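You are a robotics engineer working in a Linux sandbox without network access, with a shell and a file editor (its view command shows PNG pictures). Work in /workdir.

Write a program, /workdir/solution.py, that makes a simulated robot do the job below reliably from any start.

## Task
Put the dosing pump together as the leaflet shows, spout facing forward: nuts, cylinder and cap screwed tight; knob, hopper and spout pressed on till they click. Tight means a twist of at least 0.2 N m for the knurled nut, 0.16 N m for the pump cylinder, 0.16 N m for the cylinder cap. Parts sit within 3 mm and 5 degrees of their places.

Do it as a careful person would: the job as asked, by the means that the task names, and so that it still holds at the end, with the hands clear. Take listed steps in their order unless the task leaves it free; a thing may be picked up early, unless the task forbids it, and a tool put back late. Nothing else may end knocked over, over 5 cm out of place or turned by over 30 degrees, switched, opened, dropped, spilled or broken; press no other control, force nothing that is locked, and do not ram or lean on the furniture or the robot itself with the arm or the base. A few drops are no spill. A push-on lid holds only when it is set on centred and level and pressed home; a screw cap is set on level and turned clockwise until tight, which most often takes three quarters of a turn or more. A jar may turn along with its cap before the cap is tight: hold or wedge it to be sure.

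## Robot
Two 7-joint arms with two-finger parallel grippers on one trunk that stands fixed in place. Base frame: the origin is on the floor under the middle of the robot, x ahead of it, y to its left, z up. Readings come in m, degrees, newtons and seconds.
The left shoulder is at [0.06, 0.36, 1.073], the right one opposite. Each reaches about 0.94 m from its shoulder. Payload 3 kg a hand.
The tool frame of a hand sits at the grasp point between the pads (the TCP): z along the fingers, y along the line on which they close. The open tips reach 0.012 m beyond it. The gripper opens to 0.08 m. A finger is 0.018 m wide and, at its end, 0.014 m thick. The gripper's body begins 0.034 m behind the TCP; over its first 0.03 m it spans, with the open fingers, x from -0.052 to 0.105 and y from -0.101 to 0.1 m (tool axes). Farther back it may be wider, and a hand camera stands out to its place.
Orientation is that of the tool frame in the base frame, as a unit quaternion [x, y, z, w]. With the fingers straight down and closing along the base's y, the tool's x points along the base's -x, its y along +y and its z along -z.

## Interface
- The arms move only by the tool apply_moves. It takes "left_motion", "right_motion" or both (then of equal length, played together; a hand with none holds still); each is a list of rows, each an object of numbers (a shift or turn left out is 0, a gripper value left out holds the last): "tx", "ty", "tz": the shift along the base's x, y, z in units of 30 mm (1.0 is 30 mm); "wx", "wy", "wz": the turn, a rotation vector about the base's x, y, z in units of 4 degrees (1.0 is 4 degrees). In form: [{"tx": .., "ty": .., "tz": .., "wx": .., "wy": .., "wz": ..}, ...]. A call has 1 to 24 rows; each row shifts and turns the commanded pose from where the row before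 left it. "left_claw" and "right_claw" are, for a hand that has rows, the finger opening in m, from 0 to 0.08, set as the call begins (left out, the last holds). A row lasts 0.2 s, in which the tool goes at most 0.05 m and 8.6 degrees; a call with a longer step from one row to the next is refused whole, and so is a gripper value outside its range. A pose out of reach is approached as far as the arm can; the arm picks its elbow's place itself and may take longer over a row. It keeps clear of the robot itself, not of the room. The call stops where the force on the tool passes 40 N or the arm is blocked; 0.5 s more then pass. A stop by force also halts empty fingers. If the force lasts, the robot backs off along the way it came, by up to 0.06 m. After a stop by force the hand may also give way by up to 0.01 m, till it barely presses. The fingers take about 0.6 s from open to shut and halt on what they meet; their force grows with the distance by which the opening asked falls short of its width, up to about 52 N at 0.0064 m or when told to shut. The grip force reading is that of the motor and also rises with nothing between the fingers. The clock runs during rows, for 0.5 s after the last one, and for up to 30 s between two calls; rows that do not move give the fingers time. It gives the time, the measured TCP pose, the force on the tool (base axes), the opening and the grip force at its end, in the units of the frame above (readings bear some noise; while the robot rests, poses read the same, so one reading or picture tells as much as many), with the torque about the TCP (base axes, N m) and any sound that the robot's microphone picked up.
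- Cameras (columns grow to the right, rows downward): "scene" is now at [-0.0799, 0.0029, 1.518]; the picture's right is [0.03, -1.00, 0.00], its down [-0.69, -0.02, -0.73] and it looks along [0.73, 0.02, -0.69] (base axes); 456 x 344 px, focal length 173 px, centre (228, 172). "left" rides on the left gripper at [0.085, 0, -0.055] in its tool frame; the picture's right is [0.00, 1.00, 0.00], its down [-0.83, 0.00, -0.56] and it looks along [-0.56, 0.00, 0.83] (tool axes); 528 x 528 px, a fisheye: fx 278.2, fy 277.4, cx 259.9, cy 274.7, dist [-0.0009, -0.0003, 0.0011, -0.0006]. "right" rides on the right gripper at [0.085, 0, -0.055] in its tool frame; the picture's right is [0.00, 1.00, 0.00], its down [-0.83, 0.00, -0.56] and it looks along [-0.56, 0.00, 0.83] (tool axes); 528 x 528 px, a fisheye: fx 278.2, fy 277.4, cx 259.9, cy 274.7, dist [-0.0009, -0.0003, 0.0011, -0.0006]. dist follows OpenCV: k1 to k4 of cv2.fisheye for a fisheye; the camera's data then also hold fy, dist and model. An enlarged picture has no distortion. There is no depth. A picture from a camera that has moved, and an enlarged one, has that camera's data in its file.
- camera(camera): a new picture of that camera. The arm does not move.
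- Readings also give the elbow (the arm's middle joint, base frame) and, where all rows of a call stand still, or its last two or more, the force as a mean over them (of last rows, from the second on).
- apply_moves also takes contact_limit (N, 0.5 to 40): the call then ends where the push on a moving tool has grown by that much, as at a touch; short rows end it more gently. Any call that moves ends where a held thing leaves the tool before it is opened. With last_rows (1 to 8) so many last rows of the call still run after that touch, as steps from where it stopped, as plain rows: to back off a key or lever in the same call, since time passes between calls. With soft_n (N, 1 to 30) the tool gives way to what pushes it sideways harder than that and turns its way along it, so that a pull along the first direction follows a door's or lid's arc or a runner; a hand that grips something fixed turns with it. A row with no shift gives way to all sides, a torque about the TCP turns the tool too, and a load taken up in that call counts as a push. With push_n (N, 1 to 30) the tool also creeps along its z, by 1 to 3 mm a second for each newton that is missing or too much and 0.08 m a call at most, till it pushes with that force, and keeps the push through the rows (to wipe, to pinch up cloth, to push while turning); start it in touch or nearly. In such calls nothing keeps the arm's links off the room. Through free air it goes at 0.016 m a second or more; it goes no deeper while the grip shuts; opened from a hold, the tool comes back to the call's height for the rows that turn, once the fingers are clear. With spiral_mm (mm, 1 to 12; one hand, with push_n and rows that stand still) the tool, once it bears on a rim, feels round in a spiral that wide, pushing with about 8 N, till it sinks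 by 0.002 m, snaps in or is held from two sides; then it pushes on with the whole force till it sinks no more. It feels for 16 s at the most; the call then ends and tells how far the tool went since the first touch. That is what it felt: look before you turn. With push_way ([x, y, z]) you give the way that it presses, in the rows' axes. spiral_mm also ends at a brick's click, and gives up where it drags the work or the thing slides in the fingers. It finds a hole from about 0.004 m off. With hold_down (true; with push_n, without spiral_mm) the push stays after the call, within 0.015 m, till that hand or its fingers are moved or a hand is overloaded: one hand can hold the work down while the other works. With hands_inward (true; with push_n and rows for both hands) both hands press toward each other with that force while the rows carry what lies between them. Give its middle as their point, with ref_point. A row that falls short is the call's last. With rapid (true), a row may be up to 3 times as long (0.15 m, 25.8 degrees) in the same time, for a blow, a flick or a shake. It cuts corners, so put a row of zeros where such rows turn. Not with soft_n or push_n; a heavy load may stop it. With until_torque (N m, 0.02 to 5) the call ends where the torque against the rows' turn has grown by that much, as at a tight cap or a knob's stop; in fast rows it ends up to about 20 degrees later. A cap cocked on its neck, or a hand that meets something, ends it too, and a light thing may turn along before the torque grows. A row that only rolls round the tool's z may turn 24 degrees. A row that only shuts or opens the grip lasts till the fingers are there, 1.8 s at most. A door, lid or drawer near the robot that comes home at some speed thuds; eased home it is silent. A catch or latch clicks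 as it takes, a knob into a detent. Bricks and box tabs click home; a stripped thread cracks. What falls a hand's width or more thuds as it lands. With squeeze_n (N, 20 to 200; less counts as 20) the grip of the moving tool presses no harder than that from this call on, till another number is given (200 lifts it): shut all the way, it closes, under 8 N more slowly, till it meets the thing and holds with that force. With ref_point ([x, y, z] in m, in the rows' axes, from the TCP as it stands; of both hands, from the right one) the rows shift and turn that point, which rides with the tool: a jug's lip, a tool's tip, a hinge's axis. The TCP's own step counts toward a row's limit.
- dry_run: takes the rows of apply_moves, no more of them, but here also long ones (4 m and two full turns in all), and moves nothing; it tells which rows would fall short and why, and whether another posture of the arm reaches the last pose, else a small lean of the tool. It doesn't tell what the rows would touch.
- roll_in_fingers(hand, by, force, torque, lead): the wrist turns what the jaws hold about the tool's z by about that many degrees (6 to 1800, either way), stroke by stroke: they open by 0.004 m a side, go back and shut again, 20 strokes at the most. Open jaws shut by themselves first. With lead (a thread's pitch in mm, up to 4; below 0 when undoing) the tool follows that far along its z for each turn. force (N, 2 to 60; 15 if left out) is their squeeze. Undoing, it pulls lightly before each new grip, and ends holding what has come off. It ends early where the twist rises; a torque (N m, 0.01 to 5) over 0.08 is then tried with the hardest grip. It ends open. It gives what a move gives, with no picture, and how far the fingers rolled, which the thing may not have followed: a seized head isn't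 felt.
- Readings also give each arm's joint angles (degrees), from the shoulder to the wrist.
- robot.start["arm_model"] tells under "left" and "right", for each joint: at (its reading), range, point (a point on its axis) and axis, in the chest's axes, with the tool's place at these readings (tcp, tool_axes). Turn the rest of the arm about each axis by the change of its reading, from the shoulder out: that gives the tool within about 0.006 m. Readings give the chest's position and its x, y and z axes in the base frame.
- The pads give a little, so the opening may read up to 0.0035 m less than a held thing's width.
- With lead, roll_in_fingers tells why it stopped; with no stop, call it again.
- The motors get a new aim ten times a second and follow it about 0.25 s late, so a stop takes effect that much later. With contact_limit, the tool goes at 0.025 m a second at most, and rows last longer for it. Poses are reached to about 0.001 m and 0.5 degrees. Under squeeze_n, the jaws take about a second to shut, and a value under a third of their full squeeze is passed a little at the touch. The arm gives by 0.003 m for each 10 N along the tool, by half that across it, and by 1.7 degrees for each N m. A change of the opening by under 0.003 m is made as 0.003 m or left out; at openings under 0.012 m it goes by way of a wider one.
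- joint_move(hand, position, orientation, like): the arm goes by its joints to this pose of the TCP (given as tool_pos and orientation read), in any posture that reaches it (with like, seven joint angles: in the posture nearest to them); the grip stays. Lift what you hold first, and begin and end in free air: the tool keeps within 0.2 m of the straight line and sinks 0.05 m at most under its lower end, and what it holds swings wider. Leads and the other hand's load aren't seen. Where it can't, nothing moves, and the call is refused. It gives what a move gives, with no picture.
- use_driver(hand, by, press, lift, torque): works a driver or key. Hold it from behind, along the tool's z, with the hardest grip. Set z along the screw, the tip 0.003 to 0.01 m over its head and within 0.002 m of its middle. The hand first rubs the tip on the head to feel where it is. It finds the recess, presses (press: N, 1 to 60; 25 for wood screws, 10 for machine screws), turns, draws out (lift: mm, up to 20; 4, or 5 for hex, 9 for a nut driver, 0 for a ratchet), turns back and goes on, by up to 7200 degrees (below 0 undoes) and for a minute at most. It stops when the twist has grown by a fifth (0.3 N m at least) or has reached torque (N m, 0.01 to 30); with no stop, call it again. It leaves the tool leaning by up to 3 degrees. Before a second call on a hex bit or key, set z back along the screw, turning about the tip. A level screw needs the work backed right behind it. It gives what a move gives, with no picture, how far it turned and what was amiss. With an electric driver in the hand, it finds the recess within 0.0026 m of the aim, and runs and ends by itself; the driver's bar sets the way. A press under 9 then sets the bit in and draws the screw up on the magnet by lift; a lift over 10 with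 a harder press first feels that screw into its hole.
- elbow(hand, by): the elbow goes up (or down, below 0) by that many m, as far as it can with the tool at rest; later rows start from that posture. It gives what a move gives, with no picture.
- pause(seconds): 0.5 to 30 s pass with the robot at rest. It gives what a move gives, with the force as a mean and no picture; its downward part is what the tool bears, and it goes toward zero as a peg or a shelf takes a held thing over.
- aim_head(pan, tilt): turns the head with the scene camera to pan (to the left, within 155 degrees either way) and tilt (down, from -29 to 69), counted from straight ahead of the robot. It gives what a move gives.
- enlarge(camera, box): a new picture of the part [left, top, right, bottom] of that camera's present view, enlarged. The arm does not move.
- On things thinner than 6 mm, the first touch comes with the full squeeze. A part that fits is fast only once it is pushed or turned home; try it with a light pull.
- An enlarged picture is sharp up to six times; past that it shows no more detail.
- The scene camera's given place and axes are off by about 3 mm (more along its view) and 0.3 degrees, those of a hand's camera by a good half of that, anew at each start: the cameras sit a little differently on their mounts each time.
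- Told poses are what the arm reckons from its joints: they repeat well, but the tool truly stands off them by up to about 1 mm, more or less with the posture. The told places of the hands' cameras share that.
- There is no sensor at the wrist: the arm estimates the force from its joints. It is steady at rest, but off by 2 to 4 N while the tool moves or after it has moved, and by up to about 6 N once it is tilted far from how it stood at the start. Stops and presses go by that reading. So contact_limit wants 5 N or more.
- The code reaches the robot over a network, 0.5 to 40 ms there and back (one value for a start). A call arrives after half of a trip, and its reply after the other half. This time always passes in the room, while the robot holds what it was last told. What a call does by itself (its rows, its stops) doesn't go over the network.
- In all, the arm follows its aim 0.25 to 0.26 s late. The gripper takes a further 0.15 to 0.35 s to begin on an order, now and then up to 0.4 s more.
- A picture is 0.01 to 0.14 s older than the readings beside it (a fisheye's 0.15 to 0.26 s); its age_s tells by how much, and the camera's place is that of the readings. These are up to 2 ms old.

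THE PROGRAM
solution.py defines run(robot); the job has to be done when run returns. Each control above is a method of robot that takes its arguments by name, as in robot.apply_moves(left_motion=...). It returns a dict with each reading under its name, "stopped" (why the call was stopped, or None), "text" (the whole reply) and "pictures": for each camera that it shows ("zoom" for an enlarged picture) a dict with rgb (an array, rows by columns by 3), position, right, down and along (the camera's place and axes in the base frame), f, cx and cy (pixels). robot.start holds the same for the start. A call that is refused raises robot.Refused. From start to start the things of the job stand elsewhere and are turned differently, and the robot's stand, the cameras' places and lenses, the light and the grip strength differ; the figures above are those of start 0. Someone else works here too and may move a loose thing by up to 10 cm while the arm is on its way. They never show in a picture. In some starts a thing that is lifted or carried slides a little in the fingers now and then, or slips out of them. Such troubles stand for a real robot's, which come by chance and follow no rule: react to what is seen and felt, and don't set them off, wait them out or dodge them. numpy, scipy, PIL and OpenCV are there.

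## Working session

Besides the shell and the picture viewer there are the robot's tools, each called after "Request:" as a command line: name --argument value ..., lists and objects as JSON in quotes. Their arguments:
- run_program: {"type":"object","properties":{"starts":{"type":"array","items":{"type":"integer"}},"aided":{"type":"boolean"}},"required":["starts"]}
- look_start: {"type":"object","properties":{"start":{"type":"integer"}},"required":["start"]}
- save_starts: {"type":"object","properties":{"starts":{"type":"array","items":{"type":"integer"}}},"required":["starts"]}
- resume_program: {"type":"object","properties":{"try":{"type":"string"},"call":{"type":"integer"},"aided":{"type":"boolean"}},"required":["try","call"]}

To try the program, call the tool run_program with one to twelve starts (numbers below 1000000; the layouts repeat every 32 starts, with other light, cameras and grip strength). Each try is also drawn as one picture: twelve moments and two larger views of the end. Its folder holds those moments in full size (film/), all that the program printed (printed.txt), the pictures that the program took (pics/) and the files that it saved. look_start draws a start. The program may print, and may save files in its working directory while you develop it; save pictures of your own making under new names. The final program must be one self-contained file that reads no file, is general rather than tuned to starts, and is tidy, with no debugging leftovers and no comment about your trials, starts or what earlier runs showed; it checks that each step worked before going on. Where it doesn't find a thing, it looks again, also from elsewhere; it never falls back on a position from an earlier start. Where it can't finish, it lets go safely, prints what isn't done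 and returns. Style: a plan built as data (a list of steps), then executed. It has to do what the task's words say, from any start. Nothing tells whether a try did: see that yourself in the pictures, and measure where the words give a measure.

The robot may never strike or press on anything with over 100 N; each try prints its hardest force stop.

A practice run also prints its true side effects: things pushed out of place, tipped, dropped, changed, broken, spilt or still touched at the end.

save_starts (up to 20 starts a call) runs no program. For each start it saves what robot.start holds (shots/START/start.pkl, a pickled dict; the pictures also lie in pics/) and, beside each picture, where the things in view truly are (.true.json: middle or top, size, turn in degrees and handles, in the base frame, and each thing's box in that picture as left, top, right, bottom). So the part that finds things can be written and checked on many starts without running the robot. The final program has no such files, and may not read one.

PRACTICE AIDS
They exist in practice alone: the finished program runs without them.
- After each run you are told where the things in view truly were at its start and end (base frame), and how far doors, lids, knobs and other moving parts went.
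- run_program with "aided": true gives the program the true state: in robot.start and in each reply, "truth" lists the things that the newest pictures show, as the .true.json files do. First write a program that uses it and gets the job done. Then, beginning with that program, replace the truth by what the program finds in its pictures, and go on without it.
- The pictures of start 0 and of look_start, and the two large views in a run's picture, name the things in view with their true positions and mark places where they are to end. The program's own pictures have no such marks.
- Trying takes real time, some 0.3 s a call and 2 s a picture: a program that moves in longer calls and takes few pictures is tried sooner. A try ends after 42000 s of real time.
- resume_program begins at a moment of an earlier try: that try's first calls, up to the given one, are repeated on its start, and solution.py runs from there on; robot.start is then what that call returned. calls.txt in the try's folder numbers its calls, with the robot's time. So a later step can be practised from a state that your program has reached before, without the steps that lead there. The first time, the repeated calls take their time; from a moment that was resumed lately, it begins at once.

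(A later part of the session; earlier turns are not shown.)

Request:
run_program --starts '[0,1,2,3]' --aided true

```text
start 0: the program ran to its end; ended at 525 s after 272 calls; force stops 0; side effects: none; picture: runs/028_start0/film.png
truly, at the start (base frame, m): pump stand middle [0.694, 0.069, 0.78], turned 60.0 degrees; valve block middle [0.712, 0.459, 0.76], turned 16.0 degrees; pump gasket middle [0.734, 0.382, 0.758], turned 16.0 degrees; valve cover middle [0.757, 0.304, 0.755], turned 16.0 degrees; valve seat middle [0.71, -0.204, 0.757], turned -82.0 degrees; valve ball middle [0.645, -0.212, 0.753], turned -82.0 degrees; valve seat middle [0.72, -0.279, 0.757], turned -82.0 degrees; valve ball middle [0.655, -0.288, 0.753], turned -82.0 degrees; pump piston middle [0.851, -0.261, 0.795], turned -82.0 degrees; knurled nut middle [0.665, -0.363, 0.754], turned -82.0 degrees; knurled nut middle [0.73, -0.354, 0.754], turned -82.0 degrees; pump cylinder middle [0.841, -0.186, 0.783], turned -82.0 degrees; cylinder cap middle [0.775, -0.195, 0.753], turned -82.0 degrees; piston knob middle [0.785, -0.27, 0.756], turned -82.0 degrees; pump hopper middle [0.861, -0.337, 0.791], turned -82.0 degrees; pump spout middle [0.793, -0.361, 0.767], turned 8.0 degrees
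truly, at the end (base frame, m): pump stand middle [0.642, 0.0, 0.78], turned 57.0 degrees; valve block middle [0.642, 0.0, 0.769], turned -123.0 degrees; pump gasket middle [0.6, 0.027, 0.755], turned 57.0 degrees; valve cover middle [0.757, 0.304, 0.755], turned 16.0 degrees; valve seat middle [0.672, 0.047, 0.778], turned -69.0 degrees; valve ball middle [0.612, -0.046, 0.78], turned -69.0 degrees; valve seat middle [0.612, -0.046, 0.778], turned -54.0 degrees; valve ball middle [0.672, 0.047, 0.78], turned -70.0 degrees; pump piston middle [0.851, -0.261, 0.795], turned -82.0 degrees; knurled nut middle [0.665, -0.363, 0.754], turned -82.0 degrees; knurled nut middle [0.73, -0.354, 0.754], turned -82.0 degrees; pump cylinder middle [0.841, -0.186, 0.783], turned -82.0 degrees; cylinder cap middle [0.775, -0.195, 0.753], turned -82.0 degrees; piston knob middle [0.785, -0.27, 0.756], turned -82.0 degrees; pump hopper middle [0.861, -0.337, 0.791], turned -82.0 degrees; pump spout middle [0.793, -0.361, 0.767], turned 8.0 degrees
Done: finding the parts
Done: bringing the stand within reach
Done: setting the block in
Done: setting the seat in on the IN side
Done: setting the seat in on the OUT side
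Done: setting the ball in on the IN side
Done: setting the ball in on the OUT side
Setback in setting the gasket in: stopped in row 4 (left hand): the held thing left the tool; the commanded pose is now the measured one
Setback in setting the gasket in: the stand is nowhere to be seen
Setback in setting the gasket in: the stand is nowhere to be seen
Setback in setting the gasket in: the stand is nowhere to be seen
Setback in setting the gasket in: the stand is nowhere to be seen
Not done: setting the gasket in
Not done: setting the cover in
Not done: setting the nut in on the IN side and screwing it tight
Not done: setting the nut in on the OUT side and screwing it tight
Not done: setting the cylinder in and screwing it tight
Not done: setting the piston in
Not done: setting the cap in and screwing it tight
Not done: setting the knob in and pressing it on
Not done: setting the hopper in on the IN side and pressing it on
Not done: setting the spout in on the OUT side and pressing it on
Not done: taking the hands away (the stand is nowhere to be seen)

start 1: the program ran to its end; ended at 575 s after 286 calls; force stops 0; side effects: none; picture: runs/028_start1/film.png
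truly, at the start (base frame, m): pump stand middle [0.776, 0.034, 0.78], turned 71.0 degrees; valve block middle [0.81, 0.416, 0.76], turned -13.0 degrees; pump gasket middle [0.792, 0.337, 0.758], turned -13.0 degrees; valve cover middle [0.774, 0.258, 0.755], turned -13.0 degrees; valve seat middle [0.772, -0.204, 0.757], turned -92.0 degrees; valve ball middle [0.706, -0.201, 0.753], turned -92.0 degrees; valve seat middle [0.77, -0.28, 0.757], turned -92.0 degrees; valve ball middle [0.704, -0.277, 0.753], turned -92.0 degrees; pump piston middle [0.901, -0.284, 0.795], turned -92.0 degrees; knurled nut middle [0.701, -0.353, 0.754], turned -92.0 degrees; knurled nut middle [0.767, -0.356, 0.754], turned -92.0 degrees; pump cylinder middle [0.904, -0.208, 0.783], turned -92.0 degrees; cylinder cap middle [0.838, -0.206, 0.753], turned -92.0 degrees; piston knob middle [0.836, -0.282, 0.756], turned -92.0 degrees; pump hopper middle [0.899, -0.36, 0.791], turned -92.0 degrees; pump spout middle [0.828, -0.372, 0.767], turned -2.0 degrees
truly, at the end (base frame, m): pump stand middle [0.664, -0.051, 0.779], turned -2.0 degrees; valve block middle [0.663, -0.051, 0.768], turned -3.0 degrees; pump gasket middle [0.664, -0.05, 0.784], turned -2.0 degrees; valve cover middle [0.664, -0.05, 0.796], turned -3.0 degrees; valve seat middle [0.718, -0.053, 0.778], turned -75.0 degrees; valve ball middle [0.608, -0.048, 0.778], turned -81.0 degrees; valve seat middle [0.609, -0.048, 0.776], turned -60.0 degrees; valve ball middle [0.718, -0.053, 0.78], turned -81.0 degrees; pump piston middle [0.901, -0.284, 0.795], turned -92.0 degrees; knurled nut middle [0.701, -0.354, 0.754], turned -92.0 degrees; knurled nut middle [0.767, -0.356, 0.754], turned -92.0 degrees; pump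 cylinder middle [0.904, -0.208, 0.783], turned -92.0 degrees; cylinder cap middle [0.838, -0.206, 0.753], turned -92.0 degrees; piston knob middle [0.836, -0.282, 0.756], turned -92.0 degrees; pump hopper middle [0.899, -0.36, 0.791], turned -92.0 degrees; pump spout middle [0.828, -0.373, 0.767], turned -2.0 degrees
Done: finding the parts
Done: bringing the stand within reach
Done: setting the block in
Done: setting the seat in on the IN side
Done: setting the seat in on the OUT side
Done: setting the ball in on the IN side
Done: setting the ball in on the OUT side
Done: setting the gasket in
Setback in setting the cover in: stopped in row 1 (left hand): the held thing left the tool; the commanded pose is now the measured one
Setback in setting the cover in: the stand is nowhere to be seen
Setback in setting the cover in: the stand is nowhere to be seen
Setback in setting the cover in: the stand is nowhere to be seen
Setback in setting the cover in: the stand is nowhere to be seen
Not done: setting the cover in
Not done: setting the nut in on the IN side and screwing it tight
Not done: setting the nut in on the OUT side and screwing it tight
Not done: setting the cylinder in and screwing it tight
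Not done: setting the piston in
Not done: setting the cap in and screwing it tight
Not done: setting the knob in and pressing it on
Not done: setting the hopper in on the IN side and pressing it on
Not done: setting the spout in on the OUT side and pressing it on
Not done: taking the hands away (the stand is nowhere to be seen)

start 2: the program ran to its end; ended at 164 s after 104 calls; force stops 0; side effects: none; picture: runs/028_start2/film.png
truly, at the start (base frame, m): pump stand middle [0.73, 0.05, 0.78], turned -163.0 degrees; valve block middle [0.697, 0.456, 0.76], turned 24.0 degrees; pump gasket middle [0.73, 0.382, 0.758], turned 24.0 degrees; valve cover middle [0.763, 0.308, 0.755], turned 24.0 degrees; valve seat middle [0.72, -0.208, 0.757], turned -90.0 degrees; valve ball middle [0.654, -0.208, 0.753], turned -90.0 degrees; valve seat middle [0.72, -0.284, 0.757], turned -90.0 degrees; valve ball middle [0.654, -0.284, 0.753], turned -90.0 degrees; pump piston middle [0.852, -0.284, 0.795], turned -90.0 degrees; knurled nut middle [0.654, -0.36, 0.754], turned -90.0 degrees; knurled nut middle [0.72, -0.36, 0.754], turned -90.0 degrees; pump cylinder middle [0.852, -0.208, 0.783], turned -90.0 degrees; cylinder cap middle [0.786, -0.208, 0.753], turned -90.0 degrees; piston knob middle [0.786, -0.284, 0.756], turned -90.0 degrees; pump hopper middle [0.852, -0.36, 0.791], turned -90.0 degrees; pump spout middle [0.781, -0.374, 0.767], turned 0.0 degrees
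truly, at the end (base frame, m): pump stand middle [0.659, -0.021, 0.78], turned -144.0 degrees; valve block middle [0.658, -0.021, 0.769], turned 36.0 degrees; pump gasket middle [0.73, 0.382, 0.758], turned 24.0 degrees; valve cover middle [0.763, 0.308, 0.755], turned 24.0 degrees; valve seat middle [0.614, -0.054, 0.778], turned -65.0 degrees; valve ball middle [0.655, -0.209, 0.753], turned -86.0 degrees; valve seat middle [0.703, 0.012, 0.788], turned -60.0 degrees; valve ball middle [0.654, -0.284, 0.753], turned -90.0 degrees; pump piston middle [0.852, -0.284, 0.795], turned -90.0 degrees; knurled nut middle [0.655, -0.36, 0.754], turned -90.0 degrees; knurled nut middle [0.721, -0.36, 0.754], turned -90.0 degrees; pump cylinder middle [0.852, -0.208, 0.783], turned -90.0 degrees; cylinder cap middle [0.786, -0.208, 0.753], turned -90.0 degrees; piston knob middle [0.786, -0.284, 0.756], turned -90.0 degrees; pump hopper middle [0.853, -0.36, 0.791], turned -90.0 degrees; pump spout middle [0.782, -0.375, 0.767], turned 0.0 degrees
Done: finding the parts
Done: bringing the stand within reach
Done: setting the block in
Done: setting the seat in on the IN side
Done: setting the seat in on the OUT side
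Setback in setting the ball in on the IN side: the stand is not where it was
Setback in setting the ball in on the IN side: the stand is not where it was
Setback in setting the ball in on the IN side: the stand is not where it was
Setback in setting the ball in on the IN side: the stand is not where it was
Setback in setting the ball in on the IN side: the stand is not where it was
Not done: setting the ball in on the IN side
Not done: setting the ball in on the OUT side
Not done: setting the gasket in
Not done: setting the cover in
Not done: setting the nut in on the IN side and screwing it tight
Not done: setting the nut in on the OUT side and screwing it tight
Not done: setting the cylinder in and screwing it tight
Not done: setting the piston in
Not done: setting the cap in and screwing it tight
Not done: setting the knob in and pressing it on
Not done: setting the hopper in on the IN side and pressing it on
Not done: setting the spout in on the OUT side and pressing it on

start 3: the program ran to its end; ended at 245 s after 170 calls; force stops 1, the hardest at 40 N; side effects: none; picture: runs/028_start3/film.png
truly, at the start (base frame, m): pump stand middle [0.728, 0.111, 0.78], turned 15.0 degrees; valve block middle [0.765, 0.484, 0.76], turned -8.0 degrees; pump gasket middle [0.754, 0.404, 0.758], turned -8.0 degrees; valve cover middle [0.744, 0.324, 0.755], turned -8.0 degrees; valve seat middle [0.715, -0.126, 0.757], turned -86.0 degrees; valve ball middle [0.649, -0.13, 0.753], turned -86.0 degrees; valve seat middle [0.72, -0.201, 0.757], turned -86.0 degrees; valve ball middle [0.654, -0.206, 0.753], turned -86.0 degrees; pump piston middle [0.852, -0.192, 0.795], turned -86.0 degrees; knurled nut middle [0.659, -0.282, 0.754], turned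 -86.0 degrees; knurled nut middle [0.725, -0.277, 0.754], turned -86.0 degrees; pump cylinder middle [0.846, -0.117, 0.783], turned -86.0 degrees; cylinder cap middle [0.78, -0.121, 0.753], turned -86.0 degrees; piston knob middle [0.786, -0.197, 0.756], turned -86.0 degrees; pump hopper middle [0.857, -0.268, 0.791], turned -86.0 degrees; pump spout middle [0.787, -0.288, 0.767], turned 4.0 degrees
truly, at the end (base frame, m): pump stand middle [0.659, 0.064, 0.78], turned -38.0 degrees; valve block middle [0.66, 0.064, 0.769], turned -38.0 degrees; pump gasket middle [0.754, 0.404, 0.758], turned -8.0 degrees; valve cover middle [0.744, 0.324, 0.755], turned -8.0 degrees; valve seat middle [0.617, 0.099, 0.778], turned -61.0 degrees; valve ball middle [0.617, 0.099, 0.78], turned -65.0 degrees; valve seat middle [0.703, 0.03, 0.778], turned -65.0 degrees; valve ball middle [0.593, -0.043, 0.748], turned -68.0 degrees; pump piston middle [0.852, -0.192, 0.795], turned -86.0 degrees; knurled nut middle [0.659, -0.282, 0.754], turned -86.0 degrees; knurled nut middle [0.725, -0.277, 0.754], turned -86.0 degrees; pump cylinder middle [0.846, -0.117, 0.783], turned -86.0 degrees; cylinder cap middle [0.78, -0.121, 0.753], turned -86.0 degrees; piston knob middle [0.786, -0.197, 0.756], turned -86.0 degrees; pump hopper middle [0.857, -0.268, 0.791], turned -86.0 degrees; pump spout middle [0.787, -0.288, 0.767], turned 4.0 degrees
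Done: finding the parts
Done: bringing the stand within reach
Done: setting the block in
Done: setting the seat in on the IN side
Done: setting the seat in on the OUT side
Done: setting the ball in on the IN side
Setback in setting the ball in on the OUT side: stopped in row 9 (right hand): the held thing left the tool; the commanded pose is now the measured one
Setback in setting the ball in on the OUT side: the ball is not where it was
Setback in setting the ball in on the OUT side: the ball is not where it was
Setback in setting the ball in on the OUT side: no hand can take the ball to its place
Setback in setting the ball in on the OUT side: no hand can take the ball to its place
Not done: setting the ball in on the OUT side
Not done: setting the gasket in
Not done: setting the cover in
Not done: setting the nut in on the IN side and screwing it tight
Not done: setting the nut in on the OUT side and screwing it tight
Not done: setting the cylinder in and screwing it tight
Not done: setting the piston in
Not done: setting the cap in and screwing it tight
Not done: setting the knob in and pressing it on
Not done: setting the hopper in on the IN side and pressing it on
Not done: setting the spout in on the OUT side and pressing it on
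```

```bash
cd /workdir; cut -c1-260 runs/028_start0/log.txt | sed -n 1,140p
```

```text
[   0    0.0] === step 0: finding the parts   cpu 0 wall 0
[   1    3.0]   R apply r12 dt3.0 {'claw': 0.08} [719.9, -220.3, 1019.7] y-0 l0 q7 14 ez1.33 F [0.4, 0.1, -0.8] w80.0
[   2    3.0] picture 1 right view f278
[   3    3.0] picture 2 right closeup f240
[   3    3.0]     fit None sup 0.73 col 0.00 at [720.3, -219.7, 1018.9] yaw -179.9 tilt 179.8 shift [0.4, 0.6, -0.8] 
[   4    3.0] picture 3 right view f278
[   4    3.0]     fit tray sup 0.53 col 0.85 at [750.4, -271.5, 739.9] yaw 7.7 tilt 0.0 shift [0.4, 3.3, -0.1] 
[   4    3.0]     fit tray sup 0.31 col 0.64 at [694.8, -286.2, 740.1] yaw 7.9 tilt 0.0 shift [4.8, -1.3, 0.1] 
[   5    3.0] picture 4 right closeup f254
[   6    3.0] picture 5 right closeup f454
[   7    3.0] picture 6 right closeup f648
[   8    3.0] picture 7 right closeup f697
[   8    3.0]     fit hopper sup 0.61 col 1.00 at [861.2, -335.9, 745.0] yaw -0.0 tilt 0.0 shift [-0.2, -0.3, -0.0] | err [0.2, 1.1] z -0.0 yaw 0.0 tilt 0
[   8    3.0]     fit knob sup 0.89 col 0.86 at [785.9, -269.7, 745.0] yaw 0.0 tilt 0.0 shift [0.6, 0.8, 0.0] | err [0.9, 0.3] z 0.0 yaw 0.0 tilt 0
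[   8    3.0]     fit knob sup 0.89 col 0.87 at [786.0, -269.7, 745.0] yaw 0.0 tilt 0.0 shift [0.6, -0.2, 0.0] | err [1.0, 0.3] z 0.0 yaw 0.0 tilt 0
[   8    3.0]     fit spout sup 0.72 col 1.00 at [790.5, -340.3, 745.0] yaw 3.3 tilt 0.0 shift [0.1, -0.7, 0.0] | err [-1.7, 6.2] z 1.0 yaw -4.7 tilt 1
[   8    3.0]     fit spout sup 0.75 col 1.00 at [790.5, -340.3, 745.0] yaw 6.0 tilt 0.0 shift [0.0, 0.0, 0.0] | err [-1.0, 6.2] z 1.0 yaw -2.0 tilt 1
[   8    3.0]     fit seat sup 0.72 col 1.00 at [721.0, -278.4, 745.0] yaw 0.0 tilt 0.0 shift [0.6, 0.1, 0.0] | err [1.0, 0.6] z 0.0 yaw 0.0 tilt 0
[   8    3.0]     fit seat sup 0.32 col 1.00 at [713.5, -273.8, 745.0] yaw -0.0 tilt 0.0 shift [6.1, -3.3, 0.0] | err [-6.5, 5.2] z 0.0 yaw 0.0 tilt 0
[   8    3.0]     fit seat sup 0.67 col 1.00 at [710.5, -203.2, 745.0] yaw 0.0 tilt 0.0 shift [0.1, -0.6, 0.0] | err [0.5, 0.8] z 0.0 yaw 0.0 tilt 0
[   8    3.0]     fit seat sup 0.27 col 0.98 at [719.9, -275.4, 745.0] yaw 0.0 tilt 0.0 shift [3.6, -3.8, 0.0] | err [-0.1, 3.6] z 0.0 yaw 0.0 tilt 0
[   8    3.0]     fit piston sup 0.70 col 0.98 at [850.9, -260.8, 745.0] yaw 0.0 tilt 0.0 shift [0.5, 0.7, 0.0] | err [-0.1, 0.2] z 0.0 yaw 0.0 tilt 0
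[   8    3.0]     fit piston sup 0.23 col 0.99 at [893.5, -210.6, 740.0] yaw 0.0 tilt 0.0 shift [5.1, -1.1, -0.0] | err [42.5, 50.4] z -5.0 yaw 0.0 tilt 0
[   8    3.0]     fit cylinder sup 0.58 col 1.00 at [840.8, -185.7, 745.0] yaw 0.0 tilt 0.0 shift [1.4, -0.2, 0.0] | err [-0.2, 0.3] z 0.0 yaw 0.0 tilt 0
[   8    3.0]     fit cap sup 0.79 col 1.00 at [775.8, -194.3, 745.0] yaw 0.0 tilt 0.0 shift [0.5, 0.2, 0.0] | err [0.8, 0.7] z 0.0 yaw 0.0 tilt 0
[   8    3.0]     fit cap sup 0.30 col 1.00 at [893.0, -176.6, 740.0] yaw -0.0 tilt 0.0 shift [3.6, 1.9, 0.0] | err [118.0, 18.4] z -5.0 yaw 0.0 tilt 0
[   8    3.0]     fit nut sup 0.64 col 0.98 at [731.0, -353.7, 745.0] yaw -0.0 tilt 0.0 shift [-0.3, -0.1, 0.0] | err [1.0, 0.3] z 0.0 yaw 0.0 tilt 0
[   8    3.0]     fit nut sup 0.55 col 1.00 at [665.4, -362.2, 745.0] yaw 0.0 tilt 0.0 shift [-0.0, -0.7, -0.0] | err [0.4, 0.8] z -0.0 yaw 0.0 tilt 0
[   8    3.0]     fit nut sup 0.49 col 0.83 at [849.1, -260.5, 745.0] yaw 0.0 tilt 0.0 shift [-0.2, 0.1, 0.0] | err [119.1, 93.5] z 0.0 yaw 0.0 tilt 0
[   8    3.0]     fit ball sup 0.32 col 1.00 at [654.5, -287.4, 745.0] yaw -0.0 tilt 0.0 shift [-0.8, 0.1, -0.0] | err [-0.5, 0.6] z -0.0 yaw 0.0 tilt 0
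[   8    3.0]     fit ball sup 0.48 col 1.00 at [645.4, -212.2, 745.0] yaw 0.0 tilt 0.0 shift [0.0, -0.6, -0.0] | err [0.4, -0.2] z -0.0 yaw 0.0 tilt 0
[   8    3.0]     fit ball sup 0.32 col 0.56 at [851.9, -254.7, 745.0] yaw -0.0 tilt 0.0 shift [-1.5, 0.8, -0.0] | err [196.9, 33.3] z -0.0 yaw 0.0 tilt 0
[   9    8.9]   R apply r12 dt5.9  [500.4, -420.2, 1000.1] y-20 l-0 q7 13 ez1.40 F [-1.2, 0.8, 0.0] w80.0
[  10   12.5]   L apply r15 dt3.6 {'claw': 0.08} [720.1, 389.9, 1019.9] y0 l-0 q7 -4 ez1.33 F [0.2, -1.4, -1.4] w80.0
[  11   12.5] picture 8 left view f278
[  12   12.5] picture 9 left closeup f241
[  12   12.5]     fit None sup 0.85 col 0.00 at [721.7, 389.8, 1020.3] yaw -179.9 tilt 179.7 shift [1.6, -0.1, 0.4] 
[  13   12.5] picture 10 left view f278
[  13   12.5]     fit tray sup 0.55 col 0.74 at [731.2, 383.4, 740.1] yaw 16.1 tilt 0.0 shift [-3.8, 2.9, 0.1] 
[  13   12.5]     fit tray sup 0.43 col 0.69 at [715.2, 439.1, 740.0] yaw 16.1 tilt 0.0 shift [-2.3, -1.4, 0.0] 
[  13   12.5]     fit tray sup 0.36 col 0.61 at [753.1, 308.3, 740.1] yaw 16.2 tilt 0.0 shift [-1.9, 0.3, 0.1] 
[  14   12.5] picture 11 left view f278
[  14   12.5]     fit block sup 0.79 col 1.00 at [712.5, 459.4, 745.0] yaw 16.2 tilt 0.0 shift [-1.2, 1.0, -0.0] | err [0.5, 0.4] z -0.0 yaw 0.2 tilt 0
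[  14   12.5]     fit block sup 0.20 col 0.85 at [750.5, 303.3, 745.0] yaw 15.8 tilt 0.0 shift [-0.7, -2.5, 0.0] | err [38.5, -155.7] z 0.0 yaw -0.2 tilt 0
[  14   12.5]     fit block sup 0.27 col 0.81 at [702.0, 291.3, 745.0] yaw 16.2 tilt 0.0 shift [0.8, 0.4, -0.0] | err [-10.0, -167.7] z -0.0 yaw 0.2 tilt 0
[  14   12.5]     fit gasket sup 0.84 col 1.00 at [735.2, 381.1, 757.1] yaw 16.1 tilt 0.0 shift [-1.0, 0.2, 0.1] | err [1.2, -0.9] z 0.1 yaw 0.1 tilt 0
[  14   12.5]     fit gasket sup 0.40 col 0.87 at [707.7, 373.1, 757.1] yaw 16.1 tilt 0.0 shift [4.0, 2.2, 0.1] | err [-26.3, -8.9] z 0.1 yaw 0.1 tilt 0
[  14   12.5]     fit gasket sup 0.42 col 0.90 at [756.7, 387.2, 757.1] yaw 16.1 tilt 0.0 shift [-4.5, -1.1, 0.1] | err [22.7, 5.2] z 0.1 yaw 0.1 tilt 0
[  14   12.5]     fit cover sup 0.71 col 0.99 at [757.9, 303.0, 745.1] yaw 16.1 tilt 0.0 shift [-0.9, -0.4, 0.1] | err [0.9, -1.0] z 0.1 yaw 0.1 tilt 0
[  15   19.3]   L apply r15 dt6.8 {'claw': 0.08} [710.2, 60.0, 1010.1] y-0 l0 q7 25 ez1.29 F [-0.1, -0.4, 0.1] w80.0
[  16   19.3] picture 12 left view f278
[  16   19.3]     fit stand sup 0.73 col 0.00 at [695.4, 68.6, 739.4] yaw 59.6 tilt 0.0 shift [0.4, 1.1, -0.6] | err [1.4, -0.4] z -0.6 yaw -0.4 tilt 0
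[  16   19.3]     fit stand sup 0.23 col 0.00 at [703.4, 82.6, 739.8] yaw 59.7 tilt 0.0 shift [-4.1, -7.4, -0.2] | err [9.4, 13.6] z -0.2 yaw -0.3 tilt 0
[  16   19.3]     fit stand sup 0.27 col 0.00 at [685.3, 51.7, 739.8] yaw 59.6 tilt 0.0 shift [2.8, 6.7, -0.2] | err [-8.7, -17.3] z -0.2 yaw -0.4 tilt 0
[  16   19.3] >>> Done: finding the parts
[  16   19.3] === step 1: bringing the stand within reach   cpu 8 wall 54
[  17   24.0]   L apply r13 dt4.7 {'claw': 0.04} [648.4, -11.2, 860.0] y-40 l-0 q7 -4 ez1.26 F [1.0, -1.4, -1.0] w40.0
[  18   24.0] picture 13 left closeup f333
[  18   24.0]     fit stand sup 0.54 col 0.00 at [695.2, 68.4, 740.0] yaw 59.4 tilt 0.0 shift [-0.2, -0.1, -0.0] | err [1.2, -0.6] z -0.0 yaw -0.6 tilt 0
[  19   27.0]   L apply r3 dt3.0 {'contact_limit': 8} [648.3, -11.7, 799.6] y-40 l-0 q7 -3 ez1.23 F [1.2, 0.4, -0.1] w40.0
[  20   28.5]   L apply r2 dt1.5 {'squeeze_n': 200, 'claw': 0.0} [647.8, -11.7, 799.9] y-40 l-0 q7 -3 ez1.23 F [1.0, 0.1, -0.4] w7.9
[  21   31.3]   L apply r4 dt2.8 {'contact_limit': 30} [621.8, -33.8, 801.5] y-40 l-0 q7 -0 ez1.24 F [-4.5, -5.3, -0.2] w7.9 stopped in row 3 (left hand): the force on the tool changed by as much as was asked; the commanded pose now lies on the row's line, as 
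[  22   32.0]   L apply r1 dt0.7  [621.8, -33.8, 801.5] y-40 l-0 q7 -0 ez1.24 F [-5.5, -3.5, 2.4] w7.9
[  23   33.6]   L apply r1 dt1.6 {'claw': 0.04} [621.8, -33.8, 801.5] y-40 l-0 q7 -0 ez1.24 F [-0.6, -1.2, 0.0] w39.9
[  24   34.5]   L apply r2 dt0.9  [622.7, -31.5, 844.4] y-40 l-0 q7 -0 ez1.26 F [-1.3, -1.2, -0.1] w39.9
[  25   37.6]   L apply r13 dt3.1 {'claw': 0.08} [630.4, 48.0, 1010.1] y0 l0 q7 30 ez1.34 F [-0.8, -0.5, -0.7] w79.9
[  26   37.6] picture 14 left view f278
[  26   37.6]     fit stand sup 0.73 col 0.00 at [672.5, 44.2, 739.4] yaw 57.2 tilt 0.0 shift [0.9, 0.4, -0.6] | err [1.5, -0.8] z -0.6 yaw 0.2 tilt 0
[  26   37.6]     fit stand sup 0.24 col 0.00 at [681.5, 58.1, 739.7] yaw 57.1 tilt 0.0 shift [-2.6, -8.2, -0.3] | err [10.5, 13.1] z -0.3 yaw 0.1 tilt 0
[  26   37.6]     fit stand sup 0.17 col 0.00 at [663.0, 27.8, 740.0] yaw 61.0 tilt 0.0 shift [6.4, 6.5, 0.0] | err [-8.0, -17.2] z 0.0 yaw 4.0 tilt 0
[  27   42.4]   L apply r13 dt4.8 {'claw': 0.04} [621.9, -34.1, 860.3] y-30 l-0 q7 9 ez1.27 F [0.6, -0.4, 0.2] w39.9
[  28   42.4] picture 15 left closeup f347
[  28   42.4]     fit stand sup 0.61 col 0.00 at [671.2, 45.1, 740.0] yaw 57.6 tilt 0.0 shift [-1.3, 1.0, -0.0] | err [0.2, 0.1] z -0.0 yaw 0.6 tilt 0
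[  29   45.4]   L apply r3 dt3.0 {'contact_limit': 8} [621.5, -33.6, 799.7] y-30 l-0 q7 10 ez1.24 F [-0.8, -1.8, -0.1] w39.9
[  30   47.0]   L apply r2 dt1.6 {'squeeze_n': 200, 'claw': 0.0} [621.5, -33.5, 799.8] y-30 l-0 q7 10 ez1.24 F [-0.7, -1.5, 0.0] w8.0
[  31   49.1]   L apply r3 dt2.1 {'contact_limit': 30} [610.3, -48.7, 799.9] y-30 l-1 q7 11 ez1.24 F [-2.7, -6.0, -1.7] w8.0 stopped in row 3 (left hand): the force on the tool changed by as much as was asked; the commanded pose now lies on the row's line, as 
[  32   49.8]   L apply r1 dt0.7  [610.3, -48.7, 799.9] y-30 l-0 q7 11 ez1.24 F [-0.4, -5.5, -1.7] w8.0
[  33   51.0]   L apply r1 dt1.2 {'claw': 0.04} [611.1, -46.7, 800.3] y-30 l-0 q7 11 ez1.24 F [-1.1, -2.6, -1.3] w40.0
[  34   51.9]   L apply r2 dt0.9  [611.1, -45.8, 844.7] y-30 l-0 q7 11 ez1.26 F [-1.0, -1.3, 0.9] w40.0
[  35   55.0]   L apply r13 dt3.1 {'claw': 0.08} [621.9, 34.2, 1010.3] y0 l0 q7 31 ez1.34 F [1.1, 0.4, 0.3] w80.0
[  36   55.0] picture 16 left view f278
[  36   55.0]     fit stand sup 0.70 col 0.00 at [661.2, 28.4, 739.2] yaw 57.0 tilt 0.0 shift [0.3, -1.0, -0.8] | err [1.2, -1.6] z -0.8 yaw -0.0 tilt 0
[  36   55.0]     fit stand sup 0.22 col 0.00 at [676.6, 51.9, 739.9] yaw 56.8 tilt 0.0 shift [3.2, 0.1, -0.1] | err [16.6, 21.9] z -0.1 yaw -0.2 tilt 0
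[  36   55.0]     fit stand sup 0.26 col 0.00 at [651.4, 14.4, 740.0] yaw 57.4 tilt 0.0 shift [3.1, 7.6, -0.0] | err [-8.6, -15.6] z -0.0 yaw 0.4 tilt 0
[  37   59.9]   L apply r13 dt4.9 {'claw': 0.04} [610.9, -49.8, 859.5] y-30 l-0 q7 11 ez1.27 F [0.0, -1.5, -0.3] w40.0
[  38   59.9] picture 17 left closeup f342
[  38   59.9]     fit stand sup 0.61 col 0.00 at [660.8, 29.7, 740.0] yaw 57.2 tilt 0.0 shift [-0.5, 1.3, -0.0] | err [0.8, -0.3] z -0.0 yaw 0.2 tilt 0
[  39   62.9]   L apply r3 dt3.0 {'contact_limit': 8} [610.9, -48.2, 799.6] y-30 l-0 q7 11 ez1.24 F [-0.8, -0.7, -0.3] w40.0
[  40   64.2]   L apply r2 dt1.3 {'squeeze_n': 200, 'claw': 0.0} [610.6, -48.5, 799.5] y-30 l-0 q7 11 ez1.24 F [-2.0, -2.0, -0.1] w8.0
[  41   66.7]   L apply r3 dt2.5 {'contact_limit': 30} [592.3, -77.7, 800.2] y-30 l-1 q7 14 ez1.24 F [3.1, 3.8, -10.1] w8.0
[  42   67.8]   L apply r3 dt1.1  [592.2, -78.1, 800.2] y-30 l-1 q7 14 ez1.23 F [-1.8, 9.3, -0.6] w8.0
[  43   69.8]   L apply r1 dt2.0 {'claw': 0.04} [592.3, -78.1, 800.3] y-30 l-0 q7 14 ez1.23 F [0.1, -1.6, -0.5] w40.0
[  44   70.7]   L apply r2 dt0.9  [591.2, -83.1, 844.4] y-30 l-0 q7 14 ez1.26 F [1.5, -1.1, -0.3] w40.0
[  45   73.8]   L apply r13 dt3.1 {'claw': 0.08} [602.8, 0.2, 1009.7] y-0 l-0 q7 34 ez1.34 F [-0.3, -1.0, 0.3] w80.0
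[  46   73.8] picture 18 left view f278
[  46   73.8]     fit stand sup 0.72 col 0.00 at [642.6, 0.1, 739.4] yaw 57.2 tilt 0.0 shift [-0.0, -0.0, -0.6] | err [0.6, 0.1] z -0.6 yaw 0.2 tilt 0
[  46   73.8]     fit stand sup 0.26 col 0.00 at [650.3, 12.2, 739.7] yaw 57.0 tilt 0.0 shift [-4.8, -10.4, -0.3] | err [8.3, 12.2] z -0.3 yaw -0.0 tilt 0
[  46   73.8]     fit stand sup 0.18 col 0.00 at [633.2, -16.3, 740.0] yaw 60.1 tilt 0.0 shift [5.6, 6.0, 0.0] | err [-8.8, -16.3] z 0.0 yaw 3.1 tilt 0
[  46   73.8] >>> Done: bringing the stand within reach
[  46   73.8] === step 2: setting the block in   cpu 13 wall 198
[  47   80.3]   L apply r21 dt6.5 {'claw': 0.064} [712.2, 458.9, 885.6] y16 l-10 q7 3 ez1.27 F [0.0, -1.5, -0.6] w64.0
[  48   80.3] picture 19 left closeup f342
[  48   80.3]     fit block sup 0.90 col 1.00 at [712.6, 459.2, 745.1] yaw 16.1 tilt 0.0 shift [0.1, -0.2, 0.1] | err [0.6, 0.2] z 0.1 yaw 0.1 tilt 0
[  48   80.3]     fit block sup 0.39 col 1.00 at [733.0, 465.1, 745.4] yaw 16.1 tilt 0.0 shift [-2.1, 0.7, 0.4] | err [21.0, 6.1] z 0.4 yaw 0.1 tilt 0
[  49   81.6]   L apply r3 dt1.3  [712.9, 459.0, 810.9] y16 l-10 q7 3 ez1.24 F [-1.1, -2.2, 0.2] w64.0
[  50   83.5]   L apply r2 dt1.9 {'contact_limit': 8} [712.0, 458.8, 775.9] y16 l-10 q7 2 ez1.22 F [1.2, -1.1, 0.7] w64.0
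[  51   85.2]   L apply r2 dt1.7 {'squeeze_n': 40, 'claw': 0.0} [712.1, 459.0, 776.0] y16 l-10 q7 2 ez1.22 F [1.9, -1.1, 1.4] w47.9
[  52   86.4]   L apply r3 dt1.2  [712.1, 458.9, 795.1] y16 l-10 q7 3 ez1.23 F [-0.3, -0.9, -4.6] w47.9
[  53   91.7]   L apply r23 dt5.3  [546.5, 62.7, 875.1] y-123 l-10 q7 -70 ez1.34 F [0.0, -2.0, -4.6] w47.6
[  54   91.7] picture 20 left closeup f245
[  54   91.7]     fit block sup 0.29 col 0.95 at [548.0, 62.4, 840.1] yaw -122.6 tilt 0.7 shift [1.5, 0.3, -4.0] | err [2.1, -0.4] z 5.1 yaw 0.4 tilt 0
[  54   91.7]     fit block sup 0.66 col 0.94 at [546.6, 62.7, 835.9] yaw -122.7 tilt 0.4 shift [0.1, 0.6, -8.2] | err [0.5, -0.3] z 0.9 yaw 0.3 tilt 0
[  55   91.7] picture 21 left closeup f175
[  55   91.7]     fit stand sup 0.54 col 0.00 at [641.3, 0.4, 740.0] yaw 57.4 tilt 0.0 shift [-1.3, 0.3, -0.0] | err [-0.7, 0.4] z -0.0 yaw 0.4 tilt 0
[  56   93.2]   L apply r4 dt1.5  [642.1, 0.7, 877.9] y-123 l-10 q7 -73 ez1.27 F [0.1, -0.5, -4.8] w47.6
[  57   94.3]   L apply r3 dt1.1  [641.4, 0.5, 863.4] y-123 l-10 q7 -73 ez1.27 F [-0.9, -0.9, -4.7] w47.6
[  58   97.9]   L apply r4 dt3.6 {'contact_limit': 16} [641.9, 0.6, 793.2] y-123 l-10 q7 -71 ez1.23 F [-0.6, -2.3, 0.6] w47.6
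[  59   99.7]   L apply r1 dt1.8 {'claw': 0.0576} [641.8, 0.6, 793.4] y-123 l-10 q7 -70 ez1.23 F [-0.9, -2.2, -0.3] w57.6
[  60  101.4]   L apply r6 dt1.7  [641.5, 1.0, 901.4] y-123 l-10 q7 -74 ez1.28 F [-2.0, -0.2, 0.8] w57.6
[  61  101.4] picture 22 left closeup f364
[  61  101.4]     fit stand sup 0.50 col 0.00 at [641.7, 0.2, 740.0] yaw 57.2 tilt 0.0 shift [0.4, -0.3, -0.0] | err [-0.3, 0.2] z -0.0 yaw 0.2 tilt 0
[  61  101.4]     fit block sup 0.89 col 1.00 at [641.7, 0.4, 753.9] yaw -122.9 tilt 0.2 shift [0.0, 0.3, -0.1] | err [-0.4, 0.4] z -0.1 yaw 0.1 tilt 0
[  61  101.4] >>> Done: setting the block in
[  61  101.4] === step 3: setting the seat in on the IN side   cpu 14 wall 273
[  62  106.1]   L apply r20 dt4.7  [501.0, 420.6, 999.8] y-84 l-0 q7 -91 ez1.40 F [-0.4, -2.1, -1.4] w57.6
[  63  110.0]   R apply r17 dt3.9 {'claw': 0.045} [721.9, -279.2, 815.2] y-0 l-0 q7 9 ez1.26 F [0.9, 2.7, -0.1] w45.0
[  64  110.0] picture 23 right closeup f913
[  64  110.0]     fit seat sup 0.93 col 1.00 at [720.8, -278.8, 745.0] yaw -0.0 tilt 0.0 shift [0.8, -0.4, -0.0] | err [0.8, 0.2] z -0.0 yaw 0.0 tilt 0
[  65  112.5]   R apply r2 dt2.5 {'contact_limit': 8} [721.5, -279.6, 770.8] y-0 l-0 q7 9 ez1.24 F [0.1, 2.1, 1.5] w45.0
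[  66  114.8]   R apply r2 dt2.3 {'squeeze_n': 30, 'claw': 0.0} [721.5, -279.7, 770.7] y-0 l-0 q7 9 ez1.24 F [0.1, 2.1, 1.6] w22.9
[  67  115.9]   R apply r3 dt1.1  [720.9, -279.8, 790.3] y-0 l-0 q7 9 ez1.25 F [-1.3, 1.5, -1.3] w22.9
[  68  119.1]   R apply r13 dt3.2  [613.0, -46.8, 835.3] y27 l-0 q7 9 ez1.29 F [-0.1, 0.3, -0.6] w22.9
[  69  119.1] picture 24 right closeup f909
[  69  119.1]     fit seat sup 0.79 col 0.97 at [612.3, -47.3, 809.6] yaw 27.2 tilt 0.3 shift [0.0, -0.2, -0.0] | err [0.3, 0.7] z -0.4 yaw 0.0 tilt 0
[  70  119.1] picture 25 right closeup f831
[  70  119.1]     fit stand sup 0.70 col 0.00 at [641.9, 1.0, 740.0] yaw 57.4 tilt 0.0 shift [0.2, 0.8, 0.0] | err [-0.1, 1.0] z 0.0 yaw 0.4 tilt 0
[  71  120.3]   R apply r3 dt1.2  [614.1, -45.9, 815.5] y27 l-0 q7 9 ez1.28 F [0.3, 1.4, 0.0] w22.9
[  72  121.3]   R apply r2 dt1.0  [613.0, -45.0, 814.2] y27 l-0 q7 9 ez1.28 F [-0.3, 0.6, 1.0] w22.9
[  73  122.6]   R apply r2 dt1.3 {'contact_limit': 9} [613.0, -45.0, 799.6] y27 l-0 q7 9 ez1.27 F [-0.2, 0.7, 0.1] w22.9
[  74  123.7]   R apply r1 dt1.1 {'claw': 0.0329} [613.0, -45.0, 799.6] y27 l-0 q7 9 ez1.27 F [-0.3, 0.6, 0.1] w32.9
```

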